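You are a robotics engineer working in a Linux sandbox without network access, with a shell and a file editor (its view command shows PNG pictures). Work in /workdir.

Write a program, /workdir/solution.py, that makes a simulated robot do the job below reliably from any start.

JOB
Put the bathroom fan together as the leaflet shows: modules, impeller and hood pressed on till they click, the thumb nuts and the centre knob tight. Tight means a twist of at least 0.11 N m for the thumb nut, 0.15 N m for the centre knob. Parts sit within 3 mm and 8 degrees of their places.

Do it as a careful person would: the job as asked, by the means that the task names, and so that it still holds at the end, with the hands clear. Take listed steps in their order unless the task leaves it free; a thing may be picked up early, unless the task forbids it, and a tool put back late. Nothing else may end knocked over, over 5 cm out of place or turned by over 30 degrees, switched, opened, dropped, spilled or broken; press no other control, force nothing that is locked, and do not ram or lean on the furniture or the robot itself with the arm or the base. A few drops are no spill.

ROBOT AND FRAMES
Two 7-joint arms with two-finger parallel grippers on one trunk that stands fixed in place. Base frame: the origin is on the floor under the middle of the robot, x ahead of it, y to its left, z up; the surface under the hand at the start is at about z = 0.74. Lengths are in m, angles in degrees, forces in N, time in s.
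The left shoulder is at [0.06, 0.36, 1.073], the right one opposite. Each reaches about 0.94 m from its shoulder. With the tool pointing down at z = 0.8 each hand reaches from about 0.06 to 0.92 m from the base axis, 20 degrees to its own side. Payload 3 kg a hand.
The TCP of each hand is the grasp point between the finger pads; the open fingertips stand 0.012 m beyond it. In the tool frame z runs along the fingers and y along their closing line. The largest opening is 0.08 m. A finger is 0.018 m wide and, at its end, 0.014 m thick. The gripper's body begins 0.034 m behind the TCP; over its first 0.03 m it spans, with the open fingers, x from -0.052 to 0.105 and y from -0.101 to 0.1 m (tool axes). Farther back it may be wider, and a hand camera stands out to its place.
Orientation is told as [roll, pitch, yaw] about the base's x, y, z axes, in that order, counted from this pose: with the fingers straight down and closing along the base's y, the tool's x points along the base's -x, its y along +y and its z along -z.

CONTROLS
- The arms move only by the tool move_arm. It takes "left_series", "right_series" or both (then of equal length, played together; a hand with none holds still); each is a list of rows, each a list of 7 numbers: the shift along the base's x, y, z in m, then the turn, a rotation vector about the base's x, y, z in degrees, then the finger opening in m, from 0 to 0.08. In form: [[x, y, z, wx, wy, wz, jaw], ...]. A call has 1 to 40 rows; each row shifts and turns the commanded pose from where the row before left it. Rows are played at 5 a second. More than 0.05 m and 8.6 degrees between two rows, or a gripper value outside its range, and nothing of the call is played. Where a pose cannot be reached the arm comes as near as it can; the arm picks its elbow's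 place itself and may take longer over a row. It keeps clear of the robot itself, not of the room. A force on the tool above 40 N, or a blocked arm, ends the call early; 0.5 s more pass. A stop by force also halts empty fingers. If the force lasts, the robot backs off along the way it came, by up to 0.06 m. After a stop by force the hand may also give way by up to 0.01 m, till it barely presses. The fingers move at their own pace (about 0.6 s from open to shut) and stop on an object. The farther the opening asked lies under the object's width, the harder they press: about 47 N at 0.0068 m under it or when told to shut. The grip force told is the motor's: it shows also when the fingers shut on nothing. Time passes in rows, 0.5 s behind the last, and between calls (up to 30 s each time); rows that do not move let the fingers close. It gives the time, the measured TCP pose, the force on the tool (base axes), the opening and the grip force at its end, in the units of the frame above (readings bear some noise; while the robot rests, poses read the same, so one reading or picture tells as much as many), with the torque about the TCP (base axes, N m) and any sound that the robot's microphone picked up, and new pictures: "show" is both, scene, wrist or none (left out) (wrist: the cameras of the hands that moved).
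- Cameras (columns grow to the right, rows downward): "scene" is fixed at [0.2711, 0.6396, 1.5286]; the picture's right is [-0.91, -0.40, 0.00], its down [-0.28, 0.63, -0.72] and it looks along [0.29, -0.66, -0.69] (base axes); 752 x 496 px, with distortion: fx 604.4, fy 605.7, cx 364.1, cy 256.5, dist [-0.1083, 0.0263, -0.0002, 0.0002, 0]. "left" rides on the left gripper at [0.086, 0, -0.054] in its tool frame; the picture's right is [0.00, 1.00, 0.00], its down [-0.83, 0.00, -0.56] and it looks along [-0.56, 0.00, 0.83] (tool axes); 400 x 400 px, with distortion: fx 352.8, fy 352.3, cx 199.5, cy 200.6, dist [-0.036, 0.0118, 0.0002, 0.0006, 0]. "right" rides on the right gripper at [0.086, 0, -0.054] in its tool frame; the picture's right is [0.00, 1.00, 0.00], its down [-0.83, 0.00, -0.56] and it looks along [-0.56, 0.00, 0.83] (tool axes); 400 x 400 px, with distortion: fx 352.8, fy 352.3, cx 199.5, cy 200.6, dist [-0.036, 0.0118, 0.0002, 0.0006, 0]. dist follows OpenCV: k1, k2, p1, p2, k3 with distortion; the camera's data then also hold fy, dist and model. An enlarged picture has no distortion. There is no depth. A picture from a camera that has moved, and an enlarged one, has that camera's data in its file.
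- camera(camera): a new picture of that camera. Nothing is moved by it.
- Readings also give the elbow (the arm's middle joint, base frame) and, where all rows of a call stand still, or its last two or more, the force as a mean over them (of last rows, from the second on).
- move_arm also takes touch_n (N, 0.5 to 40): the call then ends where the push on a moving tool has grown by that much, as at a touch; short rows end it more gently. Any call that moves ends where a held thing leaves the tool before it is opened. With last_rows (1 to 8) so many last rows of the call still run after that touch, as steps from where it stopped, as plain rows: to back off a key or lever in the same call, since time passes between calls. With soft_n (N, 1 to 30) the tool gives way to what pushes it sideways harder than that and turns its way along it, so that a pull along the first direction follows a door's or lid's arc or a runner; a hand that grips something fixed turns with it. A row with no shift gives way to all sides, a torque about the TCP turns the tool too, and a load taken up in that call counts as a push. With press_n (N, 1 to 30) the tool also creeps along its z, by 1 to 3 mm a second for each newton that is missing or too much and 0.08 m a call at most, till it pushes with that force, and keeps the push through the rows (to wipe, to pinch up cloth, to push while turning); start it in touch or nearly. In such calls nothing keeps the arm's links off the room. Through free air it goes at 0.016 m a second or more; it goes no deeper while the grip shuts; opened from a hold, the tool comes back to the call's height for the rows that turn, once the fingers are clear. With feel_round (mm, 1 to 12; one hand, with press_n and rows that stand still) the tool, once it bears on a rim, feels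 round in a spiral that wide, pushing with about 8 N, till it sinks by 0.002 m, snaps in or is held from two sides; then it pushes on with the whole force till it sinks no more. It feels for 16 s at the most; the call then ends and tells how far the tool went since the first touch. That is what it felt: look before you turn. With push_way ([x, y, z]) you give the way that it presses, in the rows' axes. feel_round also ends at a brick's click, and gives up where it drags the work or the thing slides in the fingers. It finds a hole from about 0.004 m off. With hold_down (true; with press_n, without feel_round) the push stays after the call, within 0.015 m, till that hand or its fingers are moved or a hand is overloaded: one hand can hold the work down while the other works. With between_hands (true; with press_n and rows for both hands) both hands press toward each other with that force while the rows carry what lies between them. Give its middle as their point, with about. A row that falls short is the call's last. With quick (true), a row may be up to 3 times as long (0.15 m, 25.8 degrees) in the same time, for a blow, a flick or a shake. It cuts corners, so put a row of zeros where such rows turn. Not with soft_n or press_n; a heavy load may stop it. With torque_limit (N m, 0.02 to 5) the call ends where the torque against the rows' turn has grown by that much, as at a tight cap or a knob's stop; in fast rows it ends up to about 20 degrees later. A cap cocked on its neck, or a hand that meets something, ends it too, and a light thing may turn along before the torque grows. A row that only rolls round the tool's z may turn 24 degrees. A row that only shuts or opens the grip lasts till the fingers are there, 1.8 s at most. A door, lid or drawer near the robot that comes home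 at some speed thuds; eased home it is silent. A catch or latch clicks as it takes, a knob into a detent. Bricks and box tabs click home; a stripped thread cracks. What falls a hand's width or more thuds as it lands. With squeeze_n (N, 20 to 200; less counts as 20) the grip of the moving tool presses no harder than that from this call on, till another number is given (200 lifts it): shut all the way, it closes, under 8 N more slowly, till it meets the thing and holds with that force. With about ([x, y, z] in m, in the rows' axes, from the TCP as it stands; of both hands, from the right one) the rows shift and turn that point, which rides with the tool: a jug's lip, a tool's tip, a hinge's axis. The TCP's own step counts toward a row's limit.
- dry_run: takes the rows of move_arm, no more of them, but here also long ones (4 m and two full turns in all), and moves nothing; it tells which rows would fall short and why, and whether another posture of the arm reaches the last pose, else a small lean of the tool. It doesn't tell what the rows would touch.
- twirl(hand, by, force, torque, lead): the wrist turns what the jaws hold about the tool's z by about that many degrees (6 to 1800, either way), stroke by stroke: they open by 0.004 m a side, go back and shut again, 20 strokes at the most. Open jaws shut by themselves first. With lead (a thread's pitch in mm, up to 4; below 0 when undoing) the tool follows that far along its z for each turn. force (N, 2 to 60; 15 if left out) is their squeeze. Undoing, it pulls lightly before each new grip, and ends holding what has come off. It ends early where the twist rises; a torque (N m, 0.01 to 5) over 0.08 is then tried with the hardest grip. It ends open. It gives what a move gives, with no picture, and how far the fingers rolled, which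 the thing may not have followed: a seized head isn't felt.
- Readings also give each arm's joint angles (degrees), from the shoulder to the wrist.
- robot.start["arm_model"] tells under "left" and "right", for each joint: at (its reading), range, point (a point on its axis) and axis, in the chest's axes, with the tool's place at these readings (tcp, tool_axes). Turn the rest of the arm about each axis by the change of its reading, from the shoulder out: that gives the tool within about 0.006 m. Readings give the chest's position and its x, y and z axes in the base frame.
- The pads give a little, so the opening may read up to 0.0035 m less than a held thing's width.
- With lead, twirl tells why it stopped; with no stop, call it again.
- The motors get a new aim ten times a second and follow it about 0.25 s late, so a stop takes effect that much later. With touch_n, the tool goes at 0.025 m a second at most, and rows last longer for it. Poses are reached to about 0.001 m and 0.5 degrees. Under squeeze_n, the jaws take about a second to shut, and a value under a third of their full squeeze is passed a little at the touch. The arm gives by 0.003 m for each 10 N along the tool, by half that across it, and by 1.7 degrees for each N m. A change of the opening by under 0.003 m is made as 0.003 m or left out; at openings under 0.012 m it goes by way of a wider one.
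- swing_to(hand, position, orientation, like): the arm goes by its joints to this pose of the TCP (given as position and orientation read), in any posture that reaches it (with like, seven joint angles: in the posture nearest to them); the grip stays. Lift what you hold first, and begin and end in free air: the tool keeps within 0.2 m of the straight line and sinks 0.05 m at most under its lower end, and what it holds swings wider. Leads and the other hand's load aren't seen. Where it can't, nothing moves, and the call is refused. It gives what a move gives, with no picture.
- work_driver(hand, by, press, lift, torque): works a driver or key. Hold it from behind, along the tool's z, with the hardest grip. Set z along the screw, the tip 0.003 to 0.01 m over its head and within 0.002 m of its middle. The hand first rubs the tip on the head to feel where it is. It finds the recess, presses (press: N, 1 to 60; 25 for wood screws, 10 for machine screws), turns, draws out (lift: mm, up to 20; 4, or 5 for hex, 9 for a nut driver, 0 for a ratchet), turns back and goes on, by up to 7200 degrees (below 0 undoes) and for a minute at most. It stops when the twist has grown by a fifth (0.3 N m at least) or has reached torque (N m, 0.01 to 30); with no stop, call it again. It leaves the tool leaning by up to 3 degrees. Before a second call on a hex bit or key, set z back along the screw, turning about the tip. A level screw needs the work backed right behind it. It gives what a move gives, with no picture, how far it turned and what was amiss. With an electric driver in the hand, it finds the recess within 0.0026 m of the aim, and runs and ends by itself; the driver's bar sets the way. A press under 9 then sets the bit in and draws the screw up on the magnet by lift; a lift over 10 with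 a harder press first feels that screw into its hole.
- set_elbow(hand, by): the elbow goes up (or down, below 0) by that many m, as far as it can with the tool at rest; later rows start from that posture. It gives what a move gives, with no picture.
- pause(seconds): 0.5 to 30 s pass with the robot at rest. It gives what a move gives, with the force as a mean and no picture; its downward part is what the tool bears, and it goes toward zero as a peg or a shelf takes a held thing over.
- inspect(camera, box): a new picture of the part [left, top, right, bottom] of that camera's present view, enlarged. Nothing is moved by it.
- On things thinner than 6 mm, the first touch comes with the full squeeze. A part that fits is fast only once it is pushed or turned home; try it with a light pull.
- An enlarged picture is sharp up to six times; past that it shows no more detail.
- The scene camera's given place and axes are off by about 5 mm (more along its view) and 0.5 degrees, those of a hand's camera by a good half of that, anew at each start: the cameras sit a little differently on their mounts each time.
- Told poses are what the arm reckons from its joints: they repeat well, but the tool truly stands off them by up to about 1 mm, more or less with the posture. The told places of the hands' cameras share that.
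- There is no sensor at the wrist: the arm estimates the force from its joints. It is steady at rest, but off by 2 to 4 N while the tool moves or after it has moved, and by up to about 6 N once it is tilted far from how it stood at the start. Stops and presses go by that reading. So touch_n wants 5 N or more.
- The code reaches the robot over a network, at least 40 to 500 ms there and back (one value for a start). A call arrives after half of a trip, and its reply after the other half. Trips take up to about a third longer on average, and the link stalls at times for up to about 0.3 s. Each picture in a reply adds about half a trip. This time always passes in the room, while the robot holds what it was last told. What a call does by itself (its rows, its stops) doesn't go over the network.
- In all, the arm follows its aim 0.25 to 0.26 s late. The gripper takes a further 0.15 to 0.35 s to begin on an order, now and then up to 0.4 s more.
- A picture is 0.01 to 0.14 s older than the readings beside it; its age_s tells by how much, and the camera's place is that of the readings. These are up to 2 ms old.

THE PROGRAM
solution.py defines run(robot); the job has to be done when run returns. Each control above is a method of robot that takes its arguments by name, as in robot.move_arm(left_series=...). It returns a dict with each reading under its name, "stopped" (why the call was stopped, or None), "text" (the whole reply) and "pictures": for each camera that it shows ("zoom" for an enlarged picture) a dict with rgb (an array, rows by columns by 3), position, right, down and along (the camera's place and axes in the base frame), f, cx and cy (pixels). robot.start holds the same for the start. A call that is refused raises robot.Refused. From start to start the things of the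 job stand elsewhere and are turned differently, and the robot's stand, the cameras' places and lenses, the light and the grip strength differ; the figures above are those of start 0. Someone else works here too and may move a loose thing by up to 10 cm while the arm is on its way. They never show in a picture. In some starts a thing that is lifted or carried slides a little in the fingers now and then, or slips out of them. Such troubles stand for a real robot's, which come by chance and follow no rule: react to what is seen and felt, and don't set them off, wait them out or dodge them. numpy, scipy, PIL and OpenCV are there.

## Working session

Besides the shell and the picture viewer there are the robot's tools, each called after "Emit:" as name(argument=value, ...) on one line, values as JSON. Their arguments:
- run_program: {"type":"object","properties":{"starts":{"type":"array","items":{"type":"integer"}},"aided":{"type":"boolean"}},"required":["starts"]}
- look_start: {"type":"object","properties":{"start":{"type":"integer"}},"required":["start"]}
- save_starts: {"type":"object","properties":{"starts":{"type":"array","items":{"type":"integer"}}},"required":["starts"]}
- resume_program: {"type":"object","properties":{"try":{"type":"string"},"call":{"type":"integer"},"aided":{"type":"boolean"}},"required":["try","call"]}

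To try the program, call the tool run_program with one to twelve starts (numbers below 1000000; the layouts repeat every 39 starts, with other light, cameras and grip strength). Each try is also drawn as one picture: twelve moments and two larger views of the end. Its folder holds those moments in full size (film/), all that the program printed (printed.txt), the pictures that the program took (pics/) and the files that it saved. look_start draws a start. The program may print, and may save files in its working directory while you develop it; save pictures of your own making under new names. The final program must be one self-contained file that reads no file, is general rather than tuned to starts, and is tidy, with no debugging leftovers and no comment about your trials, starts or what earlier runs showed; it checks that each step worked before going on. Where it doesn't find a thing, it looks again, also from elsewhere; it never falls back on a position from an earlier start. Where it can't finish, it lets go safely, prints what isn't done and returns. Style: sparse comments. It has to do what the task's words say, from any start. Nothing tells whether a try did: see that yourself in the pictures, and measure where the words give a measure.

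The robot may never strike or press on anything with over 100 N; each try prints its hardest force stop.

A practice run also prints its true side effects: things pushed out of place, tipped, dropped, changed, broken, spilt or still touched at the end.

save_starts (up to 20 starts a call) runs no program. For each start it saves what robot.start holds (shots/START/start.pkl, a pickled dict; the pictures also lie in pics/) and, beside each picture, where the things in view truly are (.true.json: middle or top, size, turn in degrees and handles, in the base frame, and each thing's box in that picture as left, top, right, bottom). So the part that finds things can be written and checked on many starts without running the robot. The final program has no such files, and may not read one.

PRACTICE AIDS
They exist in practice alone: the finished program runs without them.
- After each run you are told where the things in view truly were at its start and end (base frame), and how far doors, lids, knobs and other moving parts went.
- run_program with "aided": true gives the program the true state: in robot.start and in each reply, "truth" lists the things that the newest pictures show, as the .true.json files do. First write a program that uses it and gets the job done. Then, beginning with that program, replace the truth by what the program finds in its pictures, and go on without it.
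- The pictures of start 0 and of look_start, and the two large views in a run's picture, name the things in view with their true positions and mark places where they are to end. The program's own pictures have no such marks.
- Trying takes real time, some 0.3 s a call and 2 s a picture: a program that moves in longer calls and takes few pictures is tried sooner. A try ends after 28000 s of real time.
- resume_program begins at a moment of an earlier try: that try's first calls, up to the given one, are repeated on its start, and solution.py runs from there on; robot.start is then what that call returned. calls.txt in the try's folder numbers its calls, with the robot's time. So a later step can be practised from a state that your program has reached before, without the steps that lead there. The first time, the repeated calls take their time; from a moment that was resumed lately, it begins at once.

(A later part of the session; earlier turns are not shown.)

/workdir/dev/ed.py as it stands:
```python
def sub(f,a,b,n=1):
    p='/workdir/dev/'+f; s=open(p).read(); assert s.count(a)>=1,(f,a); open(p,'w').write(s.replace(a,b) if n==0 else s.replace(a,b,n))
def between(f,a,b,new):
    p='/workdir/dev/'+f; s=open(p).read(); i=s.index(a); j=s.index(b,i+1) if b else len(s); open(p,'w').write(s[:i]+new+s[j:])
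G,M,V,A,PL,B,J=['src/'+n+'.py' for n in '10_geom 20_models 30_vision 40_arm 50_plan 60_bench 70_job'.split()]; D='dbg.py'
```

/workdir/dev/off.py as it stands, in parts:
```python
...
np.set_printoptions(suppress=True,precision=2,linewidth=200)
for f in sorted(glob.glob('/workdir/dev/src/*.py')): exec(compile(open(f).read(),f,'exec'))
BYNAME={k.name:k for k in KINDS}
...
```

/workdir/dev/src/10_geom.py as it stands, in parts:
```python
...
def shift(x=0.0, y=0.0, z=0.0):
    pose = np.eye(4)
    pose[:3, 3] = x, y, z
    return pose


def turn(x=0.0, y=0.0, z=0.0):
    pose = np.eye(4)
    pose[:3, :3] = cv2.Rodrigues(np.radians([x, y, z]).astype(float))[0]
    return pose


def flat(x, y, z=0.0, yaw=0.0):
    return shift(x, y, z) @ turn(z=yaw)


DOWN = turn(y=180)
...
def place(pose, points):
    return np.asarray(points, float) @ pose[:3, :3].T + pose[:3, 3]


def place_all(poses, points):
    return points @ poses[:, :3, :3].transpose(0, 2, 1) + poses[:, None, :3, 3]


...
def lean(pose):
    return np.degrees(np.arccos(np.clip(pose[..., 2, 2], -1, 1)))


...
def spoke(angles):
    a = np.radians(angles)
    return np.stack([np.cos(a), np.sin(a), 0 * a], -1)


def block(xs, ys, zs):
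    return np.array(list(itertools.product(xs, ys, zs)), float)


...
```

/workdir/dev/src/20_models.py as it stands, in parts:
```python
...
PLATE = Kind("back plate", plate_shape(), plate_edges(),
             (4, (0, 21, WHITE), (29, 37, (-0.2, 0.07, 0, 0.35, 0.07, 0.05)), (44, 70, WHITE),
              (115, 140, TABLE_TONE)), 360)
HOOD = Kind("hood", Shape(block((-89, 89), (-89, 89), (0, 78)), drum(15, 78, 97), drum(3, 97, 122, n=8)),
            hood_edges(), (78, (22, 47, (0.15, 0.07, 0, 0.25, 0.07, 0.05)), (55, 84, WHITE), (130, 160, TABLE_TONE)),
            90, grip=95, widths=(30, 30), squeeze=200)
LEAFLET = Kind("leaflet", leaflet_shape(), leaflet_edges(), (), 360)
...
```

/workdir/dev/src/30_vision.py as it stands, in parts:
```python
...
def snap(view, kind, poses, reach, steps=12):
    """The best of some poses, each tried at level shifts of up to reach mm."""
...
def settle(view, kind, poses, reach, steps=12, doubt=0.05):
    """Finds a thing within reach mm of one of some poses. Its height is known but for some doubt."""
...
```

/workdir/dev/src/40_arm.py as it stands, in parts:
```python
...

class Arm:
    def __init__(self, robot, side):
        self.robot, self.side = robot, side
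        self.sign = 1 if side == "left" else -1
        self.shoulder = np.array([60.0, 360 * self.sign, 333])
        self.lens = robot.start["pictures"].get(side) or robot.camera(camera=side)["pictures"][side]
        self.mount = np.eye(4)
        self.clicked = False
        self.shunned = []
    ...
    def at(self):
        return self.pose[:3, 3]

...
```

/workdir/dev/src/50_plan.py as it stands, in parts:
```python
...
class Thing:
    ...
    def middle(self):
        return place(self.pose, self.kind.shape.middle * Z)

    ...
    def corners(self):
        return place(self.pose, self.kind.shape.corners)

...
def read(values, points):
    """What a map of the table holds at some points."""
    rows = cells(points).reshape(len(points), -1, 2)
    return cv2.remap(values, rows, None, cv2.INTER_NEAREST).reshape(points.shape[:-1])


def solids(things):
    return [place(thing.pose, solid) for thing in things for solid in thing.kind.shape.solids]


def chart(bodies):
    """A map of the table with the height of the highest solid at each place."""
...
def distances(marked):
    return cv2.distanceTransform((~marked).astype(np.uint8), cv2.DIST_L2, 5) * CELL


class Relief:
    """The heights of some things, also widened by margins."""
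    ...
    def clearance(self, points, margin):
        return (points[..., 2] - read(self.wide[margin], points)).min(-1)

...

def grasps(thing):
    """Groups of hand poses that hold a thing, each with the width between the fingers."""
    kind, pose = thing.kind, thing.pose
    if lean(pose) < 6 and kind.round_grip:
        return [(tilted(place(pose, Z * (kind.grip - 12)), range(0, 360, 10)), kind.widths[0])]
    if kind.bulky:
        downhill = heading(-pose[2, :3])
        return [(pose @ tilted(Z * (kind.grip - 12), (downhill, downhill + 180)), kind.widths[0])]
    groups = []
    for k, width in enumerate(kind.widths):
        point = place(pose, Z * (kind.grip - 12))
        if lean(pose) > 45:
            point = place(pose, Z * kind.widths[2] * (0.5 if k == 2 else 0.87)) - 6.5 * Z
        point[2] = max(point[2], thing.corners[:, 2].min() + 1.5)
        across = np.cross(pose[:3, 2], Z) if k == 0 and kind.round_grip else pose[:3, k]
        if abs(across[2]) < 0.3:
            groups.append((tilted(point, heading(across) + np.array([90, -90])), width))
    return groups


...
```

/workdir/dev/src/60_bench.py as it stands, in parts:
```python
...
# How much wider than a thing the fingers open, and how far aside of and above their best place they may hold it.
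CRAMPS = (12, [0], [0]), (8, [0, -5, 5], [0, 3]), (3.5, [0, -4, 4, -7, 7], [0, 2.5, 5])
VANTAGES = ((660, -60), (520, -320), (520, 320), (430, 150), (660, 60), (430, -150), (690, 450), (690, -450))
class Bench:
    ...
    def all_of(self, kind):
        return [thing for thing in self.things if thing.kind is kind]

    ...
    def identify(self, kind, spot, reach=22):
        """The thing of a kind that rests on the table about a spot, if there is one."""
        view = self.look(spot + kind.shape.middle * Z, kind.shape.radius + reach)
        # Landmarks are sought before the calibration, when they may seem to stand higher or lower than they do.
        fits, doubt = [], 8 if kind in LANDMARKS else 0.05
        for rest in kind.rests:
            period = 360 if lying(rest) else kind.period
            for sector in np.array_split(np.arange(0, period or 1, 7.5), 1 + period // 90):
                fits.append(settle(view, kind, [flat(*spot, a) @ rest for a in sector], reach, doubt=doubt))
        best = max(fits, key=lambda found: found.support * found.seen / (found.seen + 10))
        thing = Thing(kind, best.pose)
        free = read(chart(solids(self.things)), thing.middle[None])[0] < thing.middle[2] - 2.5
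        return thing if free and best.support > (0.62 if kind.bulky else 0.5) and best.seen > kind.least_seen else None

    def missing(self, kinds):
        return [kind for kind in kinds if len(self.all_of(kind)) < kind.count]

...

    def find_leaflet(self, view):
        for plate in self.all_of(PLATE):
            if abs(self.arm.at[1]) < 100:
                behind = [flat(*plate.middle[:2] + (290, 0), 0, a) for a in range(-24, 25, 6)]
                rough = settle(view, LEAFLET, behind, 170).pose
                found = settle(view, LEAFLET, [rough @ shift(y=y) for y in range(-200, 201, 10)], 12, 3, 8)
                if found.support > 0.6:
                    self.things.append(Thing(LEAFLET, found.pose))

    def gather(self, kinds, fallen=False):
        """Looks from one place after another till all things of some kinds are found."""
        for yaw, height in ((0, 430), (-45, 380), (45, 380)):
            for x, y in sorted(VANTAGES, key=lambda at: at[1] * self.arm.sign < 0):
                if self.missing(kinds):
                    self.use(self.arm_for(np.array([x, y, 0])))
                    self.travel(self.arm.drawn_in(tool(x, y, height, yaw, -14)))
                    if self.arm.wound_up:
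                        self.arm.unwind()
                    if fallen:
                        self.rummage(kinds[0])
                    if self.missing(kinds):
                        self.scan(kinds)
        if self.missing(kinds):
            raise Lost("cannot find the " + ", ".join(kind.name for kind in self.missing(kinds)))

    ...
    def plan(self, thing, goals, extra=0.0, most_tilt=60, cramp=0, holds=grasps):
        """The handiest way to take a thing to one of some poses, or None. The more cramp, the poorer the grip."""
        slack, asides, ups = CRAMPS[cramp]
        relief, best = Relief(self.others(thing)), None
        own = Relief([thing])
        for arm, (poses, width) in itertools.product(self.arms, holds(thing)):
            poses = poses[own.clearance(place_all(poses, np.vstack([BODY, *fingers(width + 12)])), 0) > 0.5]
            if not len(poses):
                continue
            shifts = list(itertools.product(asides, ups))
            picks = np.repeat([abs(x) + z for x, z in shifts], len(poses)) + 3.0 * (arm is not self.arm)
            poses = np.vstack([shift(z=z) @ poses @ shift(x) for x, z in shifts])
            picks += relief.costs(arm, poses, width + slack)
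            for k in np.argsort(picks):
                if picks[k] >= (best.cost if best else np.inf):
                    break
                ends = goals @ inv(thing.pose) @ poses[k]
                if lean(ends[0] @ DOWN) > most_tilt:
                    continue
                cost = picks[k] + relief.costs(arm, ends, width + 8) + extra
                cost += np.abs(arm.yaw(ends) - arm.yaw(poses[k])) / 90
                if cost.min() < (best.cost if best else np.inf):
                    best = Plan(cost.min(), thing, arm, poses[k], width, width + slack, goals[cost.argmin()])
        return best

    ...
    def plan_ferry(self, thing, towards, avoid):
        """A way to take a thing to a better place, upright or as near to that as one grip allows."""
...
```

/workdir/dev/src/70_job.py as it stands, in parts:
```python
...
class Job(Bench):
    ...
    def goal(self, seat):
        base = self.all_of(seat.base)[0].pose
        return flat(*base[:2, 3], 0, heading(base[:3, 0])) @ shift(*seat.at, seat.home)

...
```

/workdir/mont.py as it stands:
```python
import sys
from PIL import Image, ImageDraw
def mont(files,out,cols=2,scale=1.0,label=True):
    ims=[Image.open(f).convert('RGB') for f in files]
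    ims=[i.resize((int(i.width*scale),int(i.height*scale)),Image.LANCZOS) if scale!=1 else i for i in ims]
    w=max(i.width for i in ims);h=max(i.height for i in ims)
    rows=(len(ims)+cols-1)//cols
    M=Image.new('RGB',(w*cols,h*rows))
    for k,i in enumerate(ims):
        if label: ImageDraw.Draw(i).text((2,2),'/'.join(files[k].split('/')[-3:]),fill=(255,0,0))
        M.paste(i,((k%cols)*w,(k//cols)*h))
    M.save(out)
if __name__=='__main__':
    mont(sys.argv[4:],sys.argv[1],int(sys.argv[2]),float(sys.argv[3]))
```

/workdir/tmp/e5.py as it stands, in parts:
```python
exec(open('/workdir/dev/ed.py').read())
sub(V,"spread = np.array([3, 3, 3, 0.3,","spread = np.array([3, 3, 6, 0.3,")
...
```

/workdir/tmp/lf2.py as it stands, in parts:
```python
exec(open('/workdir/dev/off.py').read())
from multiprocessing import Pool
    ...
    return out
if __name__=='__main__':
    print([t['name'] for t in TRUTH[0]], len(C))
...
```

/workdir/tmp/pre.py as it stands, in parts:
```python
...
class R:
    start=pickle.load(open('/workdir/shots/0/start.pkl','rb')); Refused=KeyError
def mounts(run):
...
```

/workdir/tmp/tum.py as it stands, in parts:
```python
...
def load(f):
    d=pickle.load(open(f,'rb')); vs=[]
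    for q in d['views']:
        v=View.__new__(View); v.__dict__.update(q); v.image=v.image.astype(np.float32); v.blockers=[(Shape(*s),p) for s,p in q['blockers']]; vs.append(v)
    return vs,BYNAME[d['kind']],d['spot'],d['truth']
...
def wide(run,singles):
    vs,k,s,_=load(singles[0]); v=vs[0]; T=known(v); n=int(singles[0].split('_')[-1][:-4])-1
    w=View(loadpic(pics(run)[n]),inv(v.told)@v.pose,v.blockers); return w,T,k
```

```bash
cd /workdir; awk '{n=substr($2,2)+0; if(n>=95&&n<=410) print}' runs/057_start1019/log.txt | grep -v "tumble 1" | cut -c1-150 | head -90; echo; awk '{n=substr($2,2)+0; if(n>=487&&n<=560) print}' runs/057_start1031/log.txt | grep -E "take_hold|put_down|ferry|insert|!!" | cut -c1-150; awk '{n=substr($2,2)+0; if(n>=411&&n<=460) print}' runs/057_start1040/log.txt | grep -E "take_hold|put_down|ferry|insert|!!" | cut -c1-150
```

```text
 162.1 #95   sits rubber bush 0.96/57 [613.5 -50.   10.1] y30 l0 err[-1.5 -1.   0.1] tilt0
 162.1 #95   sits True
 162.1 #95  install ======== rubber bush
 162.1 #95   take_hold rubber bush r[ 382.4 -111.8   13.5] y80 t0 cost 3
 175.5 #98    see rubber bush 1.00/56 [ 380.9 -112.3    0. ] y0 l0 err[-0.1 -0.3  0. ] tilt0
 181.0 #100   take_hold True hold [-0.3  0.  13.1] gap 12.8 J[ 26  23   6 151 -24   7 -24]
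 181.0 #100   insert r[531.1  -3.3  23.1] y80 t0
 184.0 #102     see back plate 0.97/230 [559.1 -50.7   0. ] y-90 l0 err[-0.9 -0.7  0.5] tilt0
 184.0 #102    locate True J[ 22  32  15 117 -16  32 -32]
 184.0 #103    see_load rubber bush 0.86/35 [530.2  -3.3  57.4] y0 l2 err[-0.7 -0.1  0.4] tilt0
 184.0 #103    see_load True ERR bush prior[ 0.8 -0.   0.2] raw[ 2.7  0.2 -3.6] used[ 0.8 -0.   0.2] hold [-0.3  0.1 13.1] gap 12.6
 189.1 #105    feel True off[-0.2 -0.1] z 49.3 part 36.2 F[-1.6 -2.7 -0.5] gap 12.6
 190.9 #107     see back plate 0.97/233 [558.9 -50.6   0. ] y-90 l0 err[-1.1 -0.6  0.5] tilt0
 190.9 #107    locate True J[ 21  32  15 117 -16  32 -32]
 190.9 #108    see_load rubber bush 0.89/35 [530.8  -3.9  57.3] y0 l2 err[-1.1 -0.8  0.3] tilt0
 190.9 #108    see_load True ERR bush prior[ 0.2 -0.   0.2] raw[ 1.7  0.2 -4.2] used[ 0.2 -0.   0.1] hold [-0.3  0.1 13.1] gap 12.6
 196.1 #110    feel True off[0.2 0.5] z 49.4 part 36.3 F[-1.7 -1.8 -1.3] gap 12.6
 198.0 #112     see back plate 0.97/233 [558.4 -50.8   0. ] y-90 l0 err[-0.6 -0.8  0.5] tilt0
 198.0 #112    locate True J[ 21  32  15 118 -16  32 -32]
 198.0 #113    see_load rubber bush 0.89/35 [530.3  -5.3  56.5] y-0 l2 err[-0.7 -0.2  0.5] tilt0
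 198.0 #113    see_load True ERR bush prior[0.9 0.2 0.2] raw[ 0.9  0.2 -5.7] used[0.9 0.2 0.3] hold [-0.3  0.  13.1] gap 12.6
 203.1 #115    feel True off[0.2 0.8] z 50.3 part 37.2 F[-0.1 -2.6  0.5] gap 12.6
 204.9 #117     see back plate 0.96/230 [558.8 -50.5   0. ] y-90 l0 err[-0.2 -0.5  0.5] tilt0
 204.9 #117    locate True J[ 21  32  15 118 -16  32 -32]
 204.9 #118    see_load rubber bush 0.89/35 [530.2  -3.3  57.4] y-0 l2 err[-0.8 -0.2  0.4] tilt0
 204.9 #118    see_load True ERR bush prior[0.6 0.6 0.2] raw[ 2.2  1.  -3.9] used[0.6 0.6 0.2] hold [-0.3  0.  13.1] gap 12.6
 210.1 #120    feel True off[ 0.2 -0.3] z 49.0 part 35.9 F[ 0.  -1.8 -2. ] gap 13.6
 212.0 #122     see back plate 0.96/231 [558.6 -50.2   0. ] y-90 l0 err[-0.4 -0.2  0.5] tilt0
 212.0 #122    locate True J[ 21  32  16 118 -16  32 -32]
 212.0 #123    see_load rubber bush 0.65/49 [529.   -4.   57.9] y-0 l2 err[-1.  -0.8  0.9] tilt0
 212.0 #123    see_load True ERR bush prior[-0.   0.5  0.4] raw[ 1.6  0.4 -2. ] used[-0.   0.5  0.4] hold [-0.3  0.  13.1] gap 14.4
 216.9 #125    feel True off[-0.  -0.1] z 50.2 part 37.1 F[ 0.5 -3.2  1.5] gap 14.4
 218.8 #127     see back plate 0.97/230 [558.7 -50.2   0. ] y-90 l0 err[-0.3 -1.2  0.5] tilt0
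 218.8 #127    locate True J[ 21  32  16 117 -16  33 -32]
 218.8 #128    see_load rubber bush 0.65/49 [531.4  -2.7  57.3] y-0 l2 err[-0.6 -0.5  0.3] tilt0
 218.8 #128    see_load True ERR bush prior[ 1.4  0.4 -0.2] raw[ 2.9  0.3 -2.9] used[ 1.4  0.4 -0.2] hold [-0.3  0.  13.1] gap 14.4
 226.5 #130    feel True off[ 0.8 -0.2] z 23.3 part 10.2 F[ 0.4 -1.6  0.3] gap 14.4
 229.6 #133    press z 23.3 part 10.2 F[ 1.1 -1.1 10.2] gap 14.4 False
 233.0 #137     see back plate 0.96/247 [559.1 -50.3   0. ] y-90 l0 err[-0.9 -0.3  0.5] tilt0
 233.0 #137    locate True J[ 21  31  16 118 -15  34 -32]
 233.0 #138   sits rubber bush 1.00/52 [531.4  -2.9  10. ] y-0 l0 err[-0.6  0.1 -0. ] tilt0
 233.0 #138   sits True
 233.0 #138  install ======== rubber bush
 233.0 #138   ferry rubber bush [ 830.3 -766.8    0. ] y0 l0
 233.0 #138    take_hold rubber bush r[ 830.3 -766.8   16.5] y150 t33 cost 82
 242.0 #140     see rubber bush 0.16/56 [ 830.9 -767.1   -0. ] y0 l0 err[ 216.9 -718.1  -10. ] tilt0
 242.0 #140     seek rubber bush
 247.9 #141      rummage rubber bush
 277.0 #165        tumble 3 rubber bush [ 706.1 -780.5   13.5] 0.28/176 [ 698.  -773.6    3.8] y178 l64 err[  84.  -720.1   -9. ] tilt0 3s
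 277.0 #165       examine None
 293.8 #171        tumble 3 rubber bush [ 724.2 -796.7   10.2] 0.21/168 [ 718.5 -798.6    2.5] y91 l61 err[ 108.8 -749.7  -10.1] tilt0 2s
 293.8 #171       examine None
 307.9 #177        tumble 3 rubber bush [ 810.  -775.4    7.1] 0.14/172 [ 829.2 -774.5   11.7] y-57 l89 err[ 211.  -728.2   -3.3] tilt0 3s
 307.9 #177       examine None
 313.9 #178      rummage rubber bush
 339.7 #199        tumble 3 rubber bush [ 758.6 -766.    12.7] 0.39/170 [ 757.8 -771.     3.5] y-179 l80 err[ 143.7 -717.1  -10.6] tilt0 2s
 339.7 #199       examine None
 356.8 #205        tumble 3 rubber bush [ 759.7 -776.5   10.1] 0.24/168 [ 745.8 -783.6    4.8] y87 l63 err[ 136.2 -734.6   -7.9] tilt0 2s
 356.8 #205       examine None
 374.6 #211        tumble 3 rubber bush [ 775.8 -764.6    2.3] 0.40/168 [ 786.6 -761.4    5. ] y-1 l98 err[ 172.6 -717.3  -10.7] tilt0 2s
 374.6 #211       examine None
 384.8 #212      rummage rubber bush
 413.8 #235        tumble 3 rubber bush [536.7 -93.6  17.9] 0.30/83 [546.1 -80.8   1.4] y69 l70 err[-63.6 -33.6 -11.9] tilt0 2s
 413.8 #235       examine None
 431.3 #241        tumble 3 rubber bush [ 653.8 -254.7   85.1] 0.43/149 [ 652.  -264.9   77.9] y122 l58 err[  41.5 -213.5   65.6] tilt0 2s
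 431.3 #241       examine None
 431.3 #241      scan r[ 671.1 -272.4  194.9] y135 t0
 431.3 #243       identify rubber bush 0.25/44 [ 702.3 -198.3   -0. ] y0 l0 err[  88.3 -149.3  -10. ] tilt0
 431.3 #244       identify rubber bush 0.16/38 [ 700.4 -198.4    0. ] y0 l0 err[  86.4 -149.4  -10. ] tilt0
 431.3 #245       identify rubber bush 0.06/47 [ 705.7 -213.    -0. ] y0 l0 err[  91.7 -164.   -10. ] tilt0
 431.3 #246       identify rubber bush 0.06/34 [ 703.9 -229.    -0. ] y0 l0 err[  89.9 -180.   -10. ] tilt0
 442.2 #247      rummage rubber bush
 466.7 #267        tumble 3 rubber bush [ 658.8 -304.1   85.7] 0.44/103 [ 658.8 -293.    78. ] y93 l69 err[  49.5 -243.9   64.8] tilt0 2s
 466.7 #267       examine None
 482.8 #273        tumble 3 rubber bush [ 597.3 -261.2   85.9] 0.42/118 [ 610.  -252.9   77.6] y-162 l59 err[  -5.5 -199.9   65.1] tilt0 2s
 482.8 #273       examine None
 499.6 #279        tumble 3 rubber bush [ 634.9 -319.8   86.6] 0.38/139 [ 639.1 -317.7   80.9] y-145 l76 err[  22.3 -264.8   67.1] tilt0 2s
 499.6 #279       examine None
 499.6 #279      scan r[ 647.3 -342.2  196.9] y120 t0
 499.6 #281       identify rubber bush 0.04/45 [ 734.6 -278.7    0. ] y0 l0 err[ 120.6 -229.7  -10. ] tilt0
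 499.6 #282       identify rubber bush 0.02/43 [ 733.3 -282.1   -0. ] y0 l0 err[ 119.3 -233.1  -10. ] tilt0
 499.6 #283       identify rubber bush 0.02/41 [ 728.1 -248.5    0. ] y0 l0 err[ 114.1 -199.5  -10. ] tilt0
 499.6 #284       identify rubber bush 0.07/45 [ 740.7 -313.4    0. ] y0 l0 err[ 126.7 -264.4  -10. ] tilt0
 511.8 #285      rummage rubber bush
 544.5 #312        tumble 3 rubber bush [ 783.8 -200.1   10.8] 0.38/112 [ 792.1 -191.9    8. ] y91 l67 err[ 182.7 -142.7   -5.1] tilt0 2s
 544.5 #312       examine None
 561.5 #318        tumble 3 rubber bush [ 603.6 -326.1   84.6] 0.52/124 [ 615.5 -336.1   76.8] y168 l61 err[   2.1 -282.7   64.2] tilt0 2s
 561.5 #318       examine None
 578.6 #324        tumble 3 rubber bush [568.4 -83.    9.5] 0.45/82 [570.  -87.6   2.9] y-163 l93 err[-45.5 -33.8 -12.3] tilt0 3s
 578.6 #324       examine None

1215.4 #487     !! take_hold the left hand was stopped: out of reach
1215.4 #487    !! ferry the left hand was stopped: out of reach
1215.4 #487   !! install the left hand was stopped: out of reach
1227.1 #491   ferry timer module [577.3 222.1  11. ] y-106 l90
1227.1 #491    take_hold timer module r[547.2 230.8  19.5] y-16 t33 cost 135
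1241.3 #496    take_hold True hold [-21.4   0.   24.1] gap 35.1 J[ 62  62  -9  73 -36  42 101]
1241.3 #496    put_down r[450.   48.6  31. ] y90 t57
1252.8 #503   take_hold timer module r[451.8  41.1  33. ] y0 t0 cost 3
1262.5 #507   take_hold True hold [-0.   0.1 31.9] gap 21.2 J[ 30  34  14 123 -18  26  58]
1262.5 #507   insert r[ 622.4 -120.2   36.9] y88 t0
1302.7 #542   take_hold capacitor r[556.7  -0.9  34. ] y80 t0 cost 1
1310.5 #546   take_hold True hold [-0.2 -0.1 34.6] gap 18.6 J[ 10  42  26 110 -30  35 -24]
1310.5 #546   insert r[742.7 -71.2  38.6] y48 t0
1177.5 #411     !! take_hold the left hand was stopped: out of reach
1177.5 #411    !! ferry the left hand was stopped: out of reach
1177.5 #411   !! install the left hand was stopped: out of reach
1179.8 #413   ferry timer module [495.7 284.2  11. ] y-96 l90
1179.8 #413    take_hold timer module l[464.6 287.6  16.5] y-6 t0 cost 64
1191.8 #417    take_hold True hold [-31.8  -0.    5.5] gap 36.0 J[-22  26  23 148 -48  13  38]
1191.8 #417    put_down l[474.5 112.6  16.6] y-66 t0
1202.7 #424   ferry timer module [487.1  83.8  11. ] y-156 l90
1202.7 #424    take_hold timer module l[474.3 112.4  19.5] y-66 t33 cost 122
1211.2 #428    take_hold True hold [-21.8   0.   23.8] gap 35.1 J[  3  39  10 143 -46 -29 -10]
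1211.2 #428    put_down l[472.3  97.9  31.3] y-165 t57
1222.9 #435   take_hold timer module l[480.4 101.1  33. ] y-75 t0 cost 0
1233.0 #439   take_hold True hold [ 0.3  0.1 33. ] gap 21.3 J[-14  35  40 133 -51  29  -8]
1233.0 #439   insert l[656.7 -39.4  38. ] y-93 t0
1250.1 #454   take_hold capacitor l[492.4  11.8  34. ] y-80 t0 cost 4
1259.2 #458   take_hold True hold [-0.1  0.  33.9] gap 18.6 J[ -4  42  40 121 -49  35  -8]
1259.2 #458   insert l[535.8 -85.9  37.9] y-53 t0
```

```bash
cd /workdir; grep -E "identify rubber|scan" runs/057_start1019/log.txt | head -20 | cut -c1-140; python3 - <<'E'
import pickle,numpy as np
T=pickle.load(open('truth.pkl','rb'))
P=np.array([t['centre'] for s in T for t in T[s] if 'leaf' not in t['name']])
print(P.min(0),P.max(0))
E
python3 mont.py tmp/m.png 3 1 $(ls runs/057_start1019/x_00*identify_bush.jpg | head -4) runs/057_start1019/x_0140* runs/057_start1019/pics/000_scene.png; cat tmp/idst.py | head -30
```

```text
   9.3 #2  scan r[660.6 -60.  429.8] y0 t14
  15.2 #6  scan r[ 519.2 -319.6  429.8] y-0 t14
  20.6 #10  scan r[ 429.5 -149.8  429.7] y-0 t14
  25.6 #12  scan r[ 689.3 -449.5  430.2] y0 t14
  33.1 #15  scan l[520.2 319.7 430.3] y0 t14
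  36.6 #17  scan l[429.8 150.1 429.8] y0 t14
  40.6 #19  scan l[660.2  59.9 430.5] y0 t14
  87.8 #38  scan r[661.  -61.3 429.3] y0 t14
  87.8 #41   identify rubber bush 1.00/56 [521.9  88.6   0. ] y0 l0 err[0.9 0.6 0. ] tilt0
  87.8 #42   identify rubber bush 0.18/38 [ 705.9 -192.7   -0. ] y0 l0 err[324.9 -80.7  -0. ] tilt0
  87.8 #43   identify rubber bush 0.14/56 [599.9 168.3   0. ] y0 l0 err[78.9 80.3  0. ] tilt0
  87.8 #44   identify rubber bush 0.11/36 [ 727.3 -275.9   -0. ] y0 l0 err[ 346.3 -163.9   -0. ] tilt0
  97.4 #48  scan r[ 519.8 -320.6  429.9] y0 t14
  97.4 #52   identify rubber bush 1.00/56 [ 382.4 -111.8    0. ] y0 l0 err[1.4 0.2 0. ] tilt0
  97.4 #53   identify rubber bush 0.20/56 [ 481.  -440.3   -0. ] y0 l0 err[ 100.  -328.3   -0. ] tilt0
  97.4 #54   identify rubber bush 0.11/47 [ 615.3 -512.8    0. ] y0 l0 err[ 234.3 -400.8    0. ] tilt0
  97.4 #55   identify rubber bush 0.10/52 [ 618.7 -508.9   -0. ] y0 l0 err[ 237.7 -396.9   -0. ] tilt0
 105.2 #57  scan r[ 430.5 -150.6  429.5] y0 t14
 105.2 #60   identify rubber bush 0.25/44 [593.2 139.8   0. ] y0 l0 err[72.2 51.8  0. ] tilt0
 105.2 #61   identify rubber bush 0.24/34 [ 528.2 -211.8    0. ] y0 l0 err[147.2 -99.8   0. ] tilt0
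[ 0.365 -0.628  0.745] [0.922 0.518 0.801]
import glob,re,collections,numpy as np
T=collections.defaultdict(lambda:([],[]))
for f in sorted(glob.glob('/workdir/runs/04[5-9]_*/log.txt')+glob.glob('/workdir/runs/05*/log.txt')):
    surv=True
    for l in open(f):
        if '========' in l: surv=False
        m=re.search(r'#(\d+)\s+identify (.*?) (\d\.\d\d)/(\d+) .*err\[(.*?)\] tilt(\d+)',l)
        if m and surv:
            e=np.array(m[5].split(),float); T[m[2]][int(np.hypot(*e[:2])>7)].append((float(m[3]),int(m[4]),f.split('/')[3].replace('_start','/')+'#'+m[1],round(float(np.hypot(*e[:2])))))
for k,(t,f) in T.items():
    print(k,len(t),len(f)); print('   true low',sorted(t)[:7]); print('   false high',sorted([x for x in f if x[1]>20])[::-1][:6])
```

View /workdir/tmp/m.png

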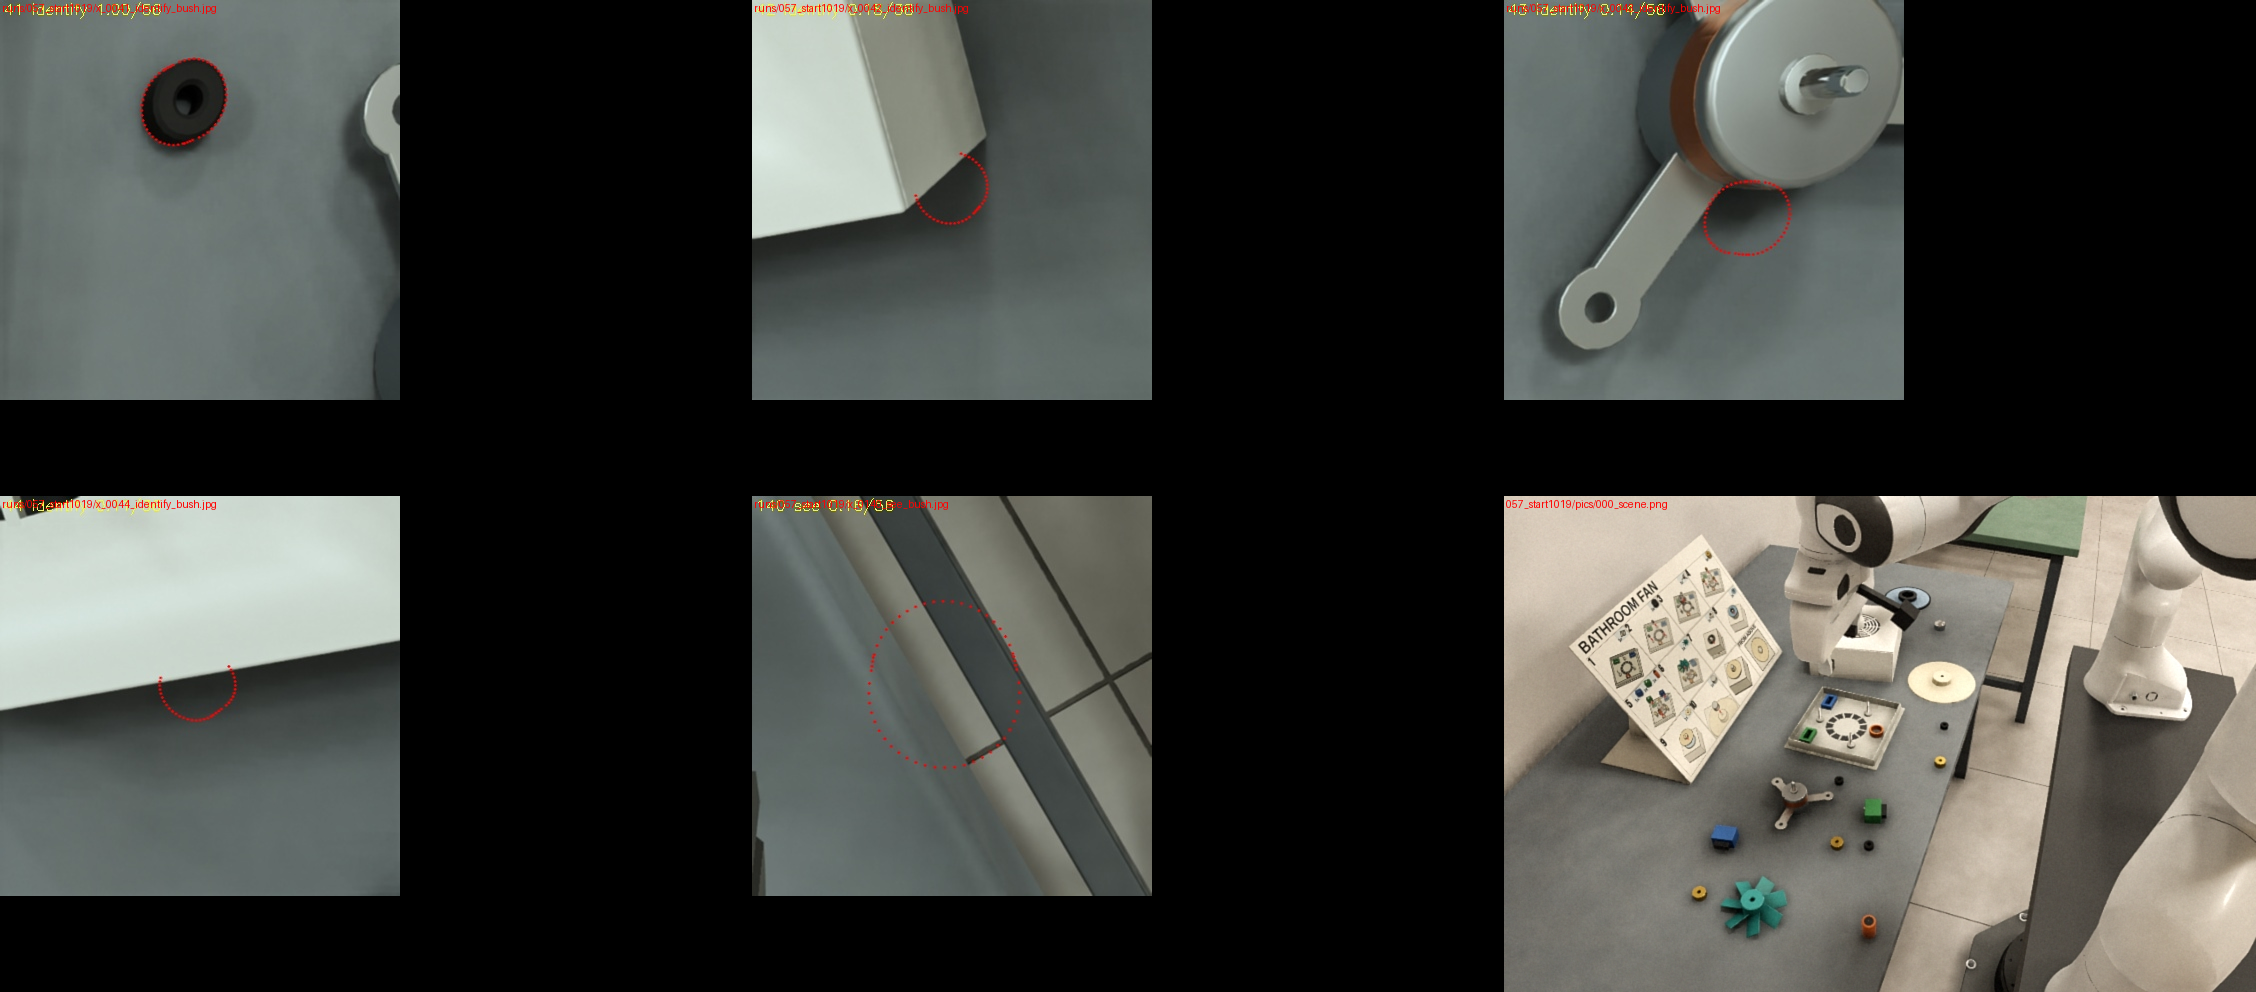

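```bash
cd /workdir; python3 tmp/idst.py | cut -c1-330; grep "830\.\|identify rubber bush 0.[5-9]" runs/057_start1019/log.txt | head -3; sed -n 1,400p runs/057_start1019/log.txt | awk '{n=substr($2,2)+0; if(n>=324&&n<=400) print}' | grep -E "identify rubber bush (0.[5-9]|1)|scan|examine \[|take_hold"
```

```text
back plate 54 8
   true low [(0.48, 331, '051/129#109', 5), (0.49, 331, '051/129#4', 5), (0.53, 345, '047/124#4', 6), (0.58, 276, '051/129#10', 4), (0.6, 283, '051/129#115', 4), (0.73, 342, '047/127#4', 3), (0.82, 344, '047/149#4', 2)]
   false high [(1.0, 326, '054/1015#4', 7), (0.26, 280, '051/129#110', 254), (0.25, 279, '051/129#5', 255), (0.22, 335, '054/1047#10', 494), (0.14, 293, '054/1047#11', 244), (0.14, 264, '054/1021#4', 279)]
hood 111 467
   true low [(0.36, 182, '051/129#57', 7), (0.37, 215, '051/129#11', 2), (0.37, 215, '051/129#116', 2), (0.39, 183, '051/129#15', 7), (0.4, 190, '051/129#77', 5), (0.4, 191, '051/129#85', 3), (0.41, 195, '051/129#61', 2)]
   false high [(0.64, 126, '047/124#5', 11), (0.43, 184, '051/129#120', 7), (0.37, 166, '051/129#6', 8), (0.36, 165, '051/129#111', 8), (0.29, 216, '057/1040#47', 614), (0.29, 201, '057/1019#4', 458)]
impeller 51 0
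   true low [(0.68, 75, '057/1034#83', 1), (0.79, 73, '052/172#29', 1), (0.8, 74, '051/123#30', 1), (0.81, 73, '054/1030#33', 2), (0.82, 73, '046/101#28', 0), (0.82, 74, '047/143#32', 1), (0.83, 76, '052/178#33', 0)]
   false high []
humidity module 51 2
   true low [(0.33, 98, '057/1037#29', 3), (0.53, 60, '054/1026#32', 7), (0.69, 104, '051/129#184', 1), (0.72, 112, '051/131#31', 1), (0.74, 113, '054/1024#30', 2), (0.74, 120, '054/1015#32', 0), (0.76, 112, '052/178#35', 1)]
   false high [(0.53, 95, '046/101#29', 9), (0.49, 95, '047/144#30', 9)]
capacitor 51 14
   true low [(0.97, 116, '051/126#33', 1), (0.98, 126, '047/128#52', 3), (1.0, 110, '052/175#32', 1), (1.0, 116, '046/102#34', 0), (1.0, 116, '046/103#33', 2), (1.0, 116, '047/124#30', 2), (1.0, 116, '047/127#42', 0)]
   false high [(0.21, 126, '054/1030#36', 301), (0.19, 32, '052/178#36', 335), (0.13, 116, '047/151#44', 270), (0.12, 116, '054/1036#54', 316), (0.11, 116, '057/1040#35', 413), (0.1, 126, '047/143#35', 413)]
thumb nut 163 0
   true low [(0.29, 83, '057/1037#31', 2), (0.33, 85, '046/101#32', 1), (0.38, 82, '057/1031#35', 3), (0.4, 77, '057/1037#32', 2), (0.4, 83, '057/1019#75', 1), (0.42, 83, '046/101#31', 1), (0.44, 82, '057/1034#86', 1)]
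   false high []
rubber bush 153 135
   true low [(0.39, 28, '052/178#41', 2), (0.89, 56, '047/149#46', 2), (0.92, 24, '047/155#52', 2), (0.92, 37, '047/155#40', 2), (0.93, 56, '047/130#37', 2), (0.95, 56, '054/1024#34', 1), (0.95, 56, '054/1027#36', 2)]
   false high [(0.57, 21, '057/1019#66', 794), (0.44, 25, '051/117#48', 147), (0.41, 32, '057/1043#112', 226), (0.41, 32, '047/143#39', 230), (0.35, 43, '057/1042#37', 451), (0.35, 34, '057/1040#40', 230)]
motor 51 35
   true low [(0.88, 173, '051/123#40', 0), (0.89, 159, '057/1019#45', 1), (0.89, 168, '046/103#40', 1), (0.89, 168, '047/144#36', 1), (0.89, 168, '051/129#160', 1), (0.89, 204, '052/171#40', 1), (0.89, 204, '054/1039#39', 2)]
   false high [(0.29, 165, '047/153#39', 11), (0.28, 166, '047/153#47', 11), (0.28, 104, '057/1034#89', 296), (0.26, 166, '057/1034#46', 39), (0.18, 214, '057/1036#44', 66), (0.18, 210, '054/1036#44', 62)]
centre knob 54 427
   true low [(0.26, 108, '054/1039#72', 1), (0.38, 108, '057/1037#74', 6), (0.45, 71, '052/174#71', 1), (0.59, 68, '046/101#73', 2), (0.61, 72, '051/117#92', 0), (0.61, 114, '054/1047#85', 0), (0.62, 78, '046/102#76', 0)]
   false high [(0.43, 21, '047/155#59', 765), (0.42, 26, '057/1019#47', 768), (0.39, 23, '047/155#58', 795), (0.3, 33, '052/174#59', 1159), (0.29, 108, '057/1042#66', 656), (0.28, 29, '047/143#59', 382)]
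front disc 68 124
   true low [(0.75, 20, '051/123#46', 2), (0.76, 93, '057/1042#89', 1), (0.77, 73, '047/139#74', 1), (0.77, 96, '054/1047#66', 1), (0.79, 96, '047/128#64', 3), (0.79, 96, '052/174#65', 2), (0.8, 96, '054/1026#74', 2)]
   false high [(0.52, 77, '054/1036#65', 655), (0.42, 78, '054/1030#59', 792), (0.41, 74, '054/1030#58', 701), (0.37, 84, '047/139#58', 626), (0.37, 68, '057/1040#69', 24), (0.35, 85, '054/1036#64', 624)]
timer module 50 1
   true low [(0.68, 100, '054/1015#31', 1), (0.69, 105, '047/143#33', 1), (0.7, 113, '047/153#31', 1), (0.71, 104, '057/1040#33', 0), (0.72, 120, '047/128#74', 1), (0.72, 120, '057/1025#32', 1), (0.74, 112, '051/126#31', 1)]
   false high [(0.52, 92, '047/127#28', 9)]
filter mat 51 0
   true low [(0.72, 123, '054/1033#73', 2), (0.75, 124, '052/174#70', 3), (0.77, 120, '057/1040#77', 1), (0.77, 122, '052/171#75', 3), (0.79, 129, '051/123#66', 1), (0.8, 123, '052/175#76', 3), (0.8, 123, '054/1021#77', 3)]
   false high []
 113.3 #66   identify rubber bush 0.57/21 [ 830.3 -766.8    0. ] y0 l0 err[ 449.3 -654.8    0. ] tilt0
 233.0 #138   ferry rubber bush [ 830.3 -766.8    0. ] y0 l0
 233.0 #138    take_hold rubber bush r[ 830.3 -766.8   16.5] y150 t33 cost 82
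 578.6 #324      scan r[589.4 -96.1 119.7] y150 t0
 658.2 #366      scan r[ 624.1 -344.5  191.1] y120 t0
 697.1 #391       examine [425.8 202.2   0. ] y-18 l0
 697.1 #391    take_hold False
 697.1 #391   take_hold rubber bush l[425.8 202.2  13.5] y-110 t0 cost 5
 709.7 #395   take_hold True hold [-0.3  0.  14. ] gap 12.8 J[ 24  22  -1 153  -2   5 -85]
```

```bash
cd /workdir; rm -rf dev/old/src_057b; cp -r dev/src dev/old/src_057b; python3 - <<'E'
exec(open('/workdir/dev/ed.py').read())
between(B,'    def find_leaflet','    def gather','''    def find_leaflet(self, view):
        for plate in self.all_of(PLATE):
            if abs(self.arm.at[1]) < 100:
                behind = [flat(*plate.middle[:2] + (290, 0), 0, a) for a in range(-21, 22, 3)]
                roughs = [snap(view, LEAFLET, [pose], 180, 20) for pose in behind]
                found = max((settle(view, LEAFLET, [rough @ shift(y=y) for y in range(-200, 201, 10)], 12, 3, 8)
                             for rough in roughs), key=merit)
                if found.support > 0.6:
                    self.things.append(Thing(LEAFLET, found.pose))

''')
between(B,'        best = max(fits, key=lambda found: found.support * found.seen / (found.seen + 10))','    def missing','''        scores = [found.support * found.seen / (found.seen + 10) for found in fits]
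        best = fits[np.argmax(scores)]
        thing = Thing(kind, best.pose)
        free = read(chart(solids(self.things)), thing.middle[None])[0] < thing.middle[2] - 2.5
        return thing if free and max(scores) > (0.55 if kind.bulky else 0.44) and best.seen > kind.least_seen else None

''')
between(B,'            shifts = list(itertools.product(asides, ups))','            for k in np.argsort(picks):','''            poses, picks = varied(poses, asides, ups)
            picks += relief.costs(arm, poses, width + slack) + 3.0 * (arm is not self.arm)
            picks[relief.clearance(place_all(poses, between_pads(width)), 0) < 0.5] = np.inf
''')
sub(B,'[0, 2.5, 5])','[0, 2, 4])')
sub(PL,'def grasps(thing):','''def varied(poses, asides, ups):
    """Hand poses a little beside and above some others, as far as the pads still bite, and a cost for each."""
    bites = poses[:, :3, 3] - np.outer(spoke(lean(poses @ DOWN)) @ (12, 9, 0) - 4.5, Z)
    kept, costs = [], []
    for x, z in itertools.product(asides, ups):
        moved = shift(z=z) @ poses @ shift(x)
        local = np.einsum("ni,nij->nj", bites - moved[:, :3, 3], moved[:, :3, :3])
        kept.append(moved[(np.abs(local[:, 0]) < 9) & (local[:, 2] < 12)])
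        costs += [abs(x) + z] * len(kept[-1])
    return np.vstack(kept), np.array(costs, float)


def grasps(thing):''')
sub(A,'''class Arm:''','''def between_pads(width):
    """The way that the fingertips take as they shut on something."""
    return block((-8, 0, 8), np.outer(width / 2 + np.arange(-3, 6, 2), (1, -1)).ravel(), (0, 12))


class Arm:''')
E
cat > tmp/box.py <<'E'
import sys
SRC=sys.argv[1]
exec(open('/workdir/dev/off.py').read().replace('/workdir/dev/src/','/workdir/dev/'+SRC+'/'))
from multiprocessing import Pool
class R:
    start=pickle.load(open('/workdir/shots/0/start.pkl','rb'))
def scene(kind):
    j=Job(R); j.things=[Thing(PLATE,flat(560,20,0,-90)),Thing(LEAFLET,flat(860,20)),Thing(HOOD,flat(650,-330))]
    j.inland=distances(chart([block((350,900),(-600,500),(0,10))])==0)
    for seat in j.seats:
        if seat.kind is kind and (kind.count==1 or j.seats[j.seats.index(seat)+1].kind is not kind): break
        j.things.append(Thing(seat.kind,j.goal(seat),True))
    return j
def one(a):
    name,ly,seed=a; kind=BYNAME[name]; j=scene(kind); rng=np.random.default_rng(seed); rel=Relief(j.things)
    while 1:
        t=Thing(kind,flat(0,0,0,rng.uniform(0,360))@(turn(x=90) if ly else np.eye(4))); p=place(j.plate.pose,(*rng.uniform(-80,80,2),4))
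        t.pose=shift(*p[:2]-t.middle[:2],4-t.corners[:,2].min())@t.pose
        if read(rel.wide[0],np.vstack([t.outline*.9+.1*t.middle[:2],t.middle[:2]])).max()<4.5 and np.abs(place(inv(j.plate.pose),t.corners)[:,:2]).max()<82: break
    j.things.append(t); t0=time.process_time()
    pl=j.plan_ferry(t,j.plate.middle,())
    return a,place(inv(j.plate.pose),t.middle)[:2],(None if not pl else (pl.opening-pl.width,lean(pl.grasp@DOWN),pl.cost)),time.process_time()-t0
if __name__=='__main__':
    n=int(sys.argv[2]); out=Pool(2).map(one,[(k,ly,s) for k in sys.argv[3:] for ly in (0,1) for s in range(n)],1)
    for k in sys.argv[3:]:
        for ly in (0,1):
            o=[x for x in out if x[0][:2]==(k,ly)]
            print(k,ly,'none',sum(x[2] is None for x in o),{s:sum(x[2] is not None and x[2][0]==s for x in o) for s in (12,8,3.5)},'cpu',round(np.mean([x[3] for x in o]),1),[(x[0][2],x[1].round().astype(int).tolist()) for x in o if x[2] is None])
E
timeout 280 python3 tmp/box.py old/src_057b 40 "rubber bush" ; timeout 290 python3 tmp/box.py src 40 "rubber bush"
```

```text
rubber bush 0 none 1 {12: 33, 8: 4, 3.5: 2} cpu 0.6 [(36, [-16, 63])]
rubber bush 1 none 2 {12: np.int64(3), 8: np.int64(34), 3.5: np.int64(1)} cpu 0.8 [(1, [72, -57]), (36, [-16, 63])]
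rubber bush 0 none 6 {12: 29, 8: 4, 3.5: 1} cpu 0.7 [(0, [-37, -73]), (1, [72, -57]), (16, [57, -73]), (31, [-69, 28]), (36, [-16, 63]), (37, [26, -69])]
rubber bush 1 none 6 {12: np.int64(3), 8: np.int64(30), 3.5: np.int64(1)} cpu 0.7 [(1, [72, -57]), (23, [25, 57]), (31, [-69, 28]), (35, [-7, 70]), (36, [-16, 63]), (37, [26, -69])]
```

```bash
cd /workdir; cat dev/t24.py; cat dev/resume.sh dev/build.sh; ls runs/057_start1037/state*; head -3 runs/057_start1037/calls.txt
```

```text
_RNG={}; _ODDS={BUSH:0,NUT:0,MOTOR:.5,HUMIDITY:.5,TIMER:.5,CAPACITOR:.9,IMPELLER:.9,HOOD:.6,MAT:.7,DISC:.7,KNOB:.9}
_th0=Bench.take_hold
def _take(s,plan):
    r=_th0(s,plan); rng=_RNG.setdefault(0,np.random.default_rng(int(s.plate.middle[0]*10))); t=plan.thing
    if r and not _RNG.get(t.kind.name+str(sum(x.done for x in s.seats))) and rng.random()<_ODDS[t.kind]:
        _RNG[t.kind.name+str(sum(x.done for x in s.seats))]=1; s.arm.drop=rng.uniform(4,22)
    return r
Bench.take_hold=_take
_pl0=Arm.play
def _play(s,poses,**o):
    k=getattr(s,'drop',None)
    if k is None or not s.load or len(poses)<3: return _pl0(s,poses,**o)
    s.drop=None; k=int(min(k,len(poses)-1)); poses=poses[:k+3]
    rows=[np.r_[(b-a)[:3,3]/1000,rotvec(b@inv(a)),(s.width+8)/1000*(i>=k)].round(7).tolist() for i,(a,b) in enumerate(zip([s.aim,*poses],poses))]
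    s.take(s.robot.move_arm(**{s.side+'_series':rows+[[0]*6+[(s.width+8)/1000]]*3})); s.aim=s.pose
    _log('TEST DROP',s.load.kind.name,k,_fmt(s.load.pose)); s.grip(0); s.stop='the held thing left the tool'
    return False
Arm.play=_play
def _assemble(s):
    s.persist(s.survey)
    for seat in s.seats:
        try: s.persist(lambda: s.install(seat))
        except Trouble as e:
            print('GAVE UP',seat.kind.name); _log('GAVE UP'); seat.done=True; s.release()
            if seat.kind in(HOOD,MOTOR): raise
Job.assemble=_assemble
#!/bin/bash
# usage: resume.sh run call [extra files]  -> builds a solution that continues from the saved state
cd /workdir; r=$1; c=$2; shift 2; dev/build.sh dbg.py "$@"
python3 - <<P >> solution.py
import base64,zlib
b=base64.b64encode(zlib.compress(open('runs/$r/state_$c.pkl','rb').read())).decode()
print(f"""
import base64,zlib
def _survey(job):
    _load(job,pickle.loads(zlib.decompress(base64.b64decode('{b}')))); _ST['n']=$c
Job.survey=_survey
_inst=Job.install
Job.install=lambda s,t: None if t.done else _inst(s,t)
""")
P
#!/bin/bash
# usage: build.sh [extra dev files...]
cd /workdir; cat dev/src/*.py > solution.py; for f in "$@"; do cat dev/$f >> solution.py; done; python3 -m py_compile solution.py
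runs/057_start1037/state_105.pkl
runs/057_start1037/state_127.pkl
runs/057_start1037/state_1389.pkl
runs/057_start1037/state_166.pkl
runs/057_start1037/state_174.pkl
runs/057_start1037/state_184.pkl
runs/057_start1037/state_78.pkl
1 3.6 s move_arm
2 7.2 s move_arm
3 7.3 s inspect
```

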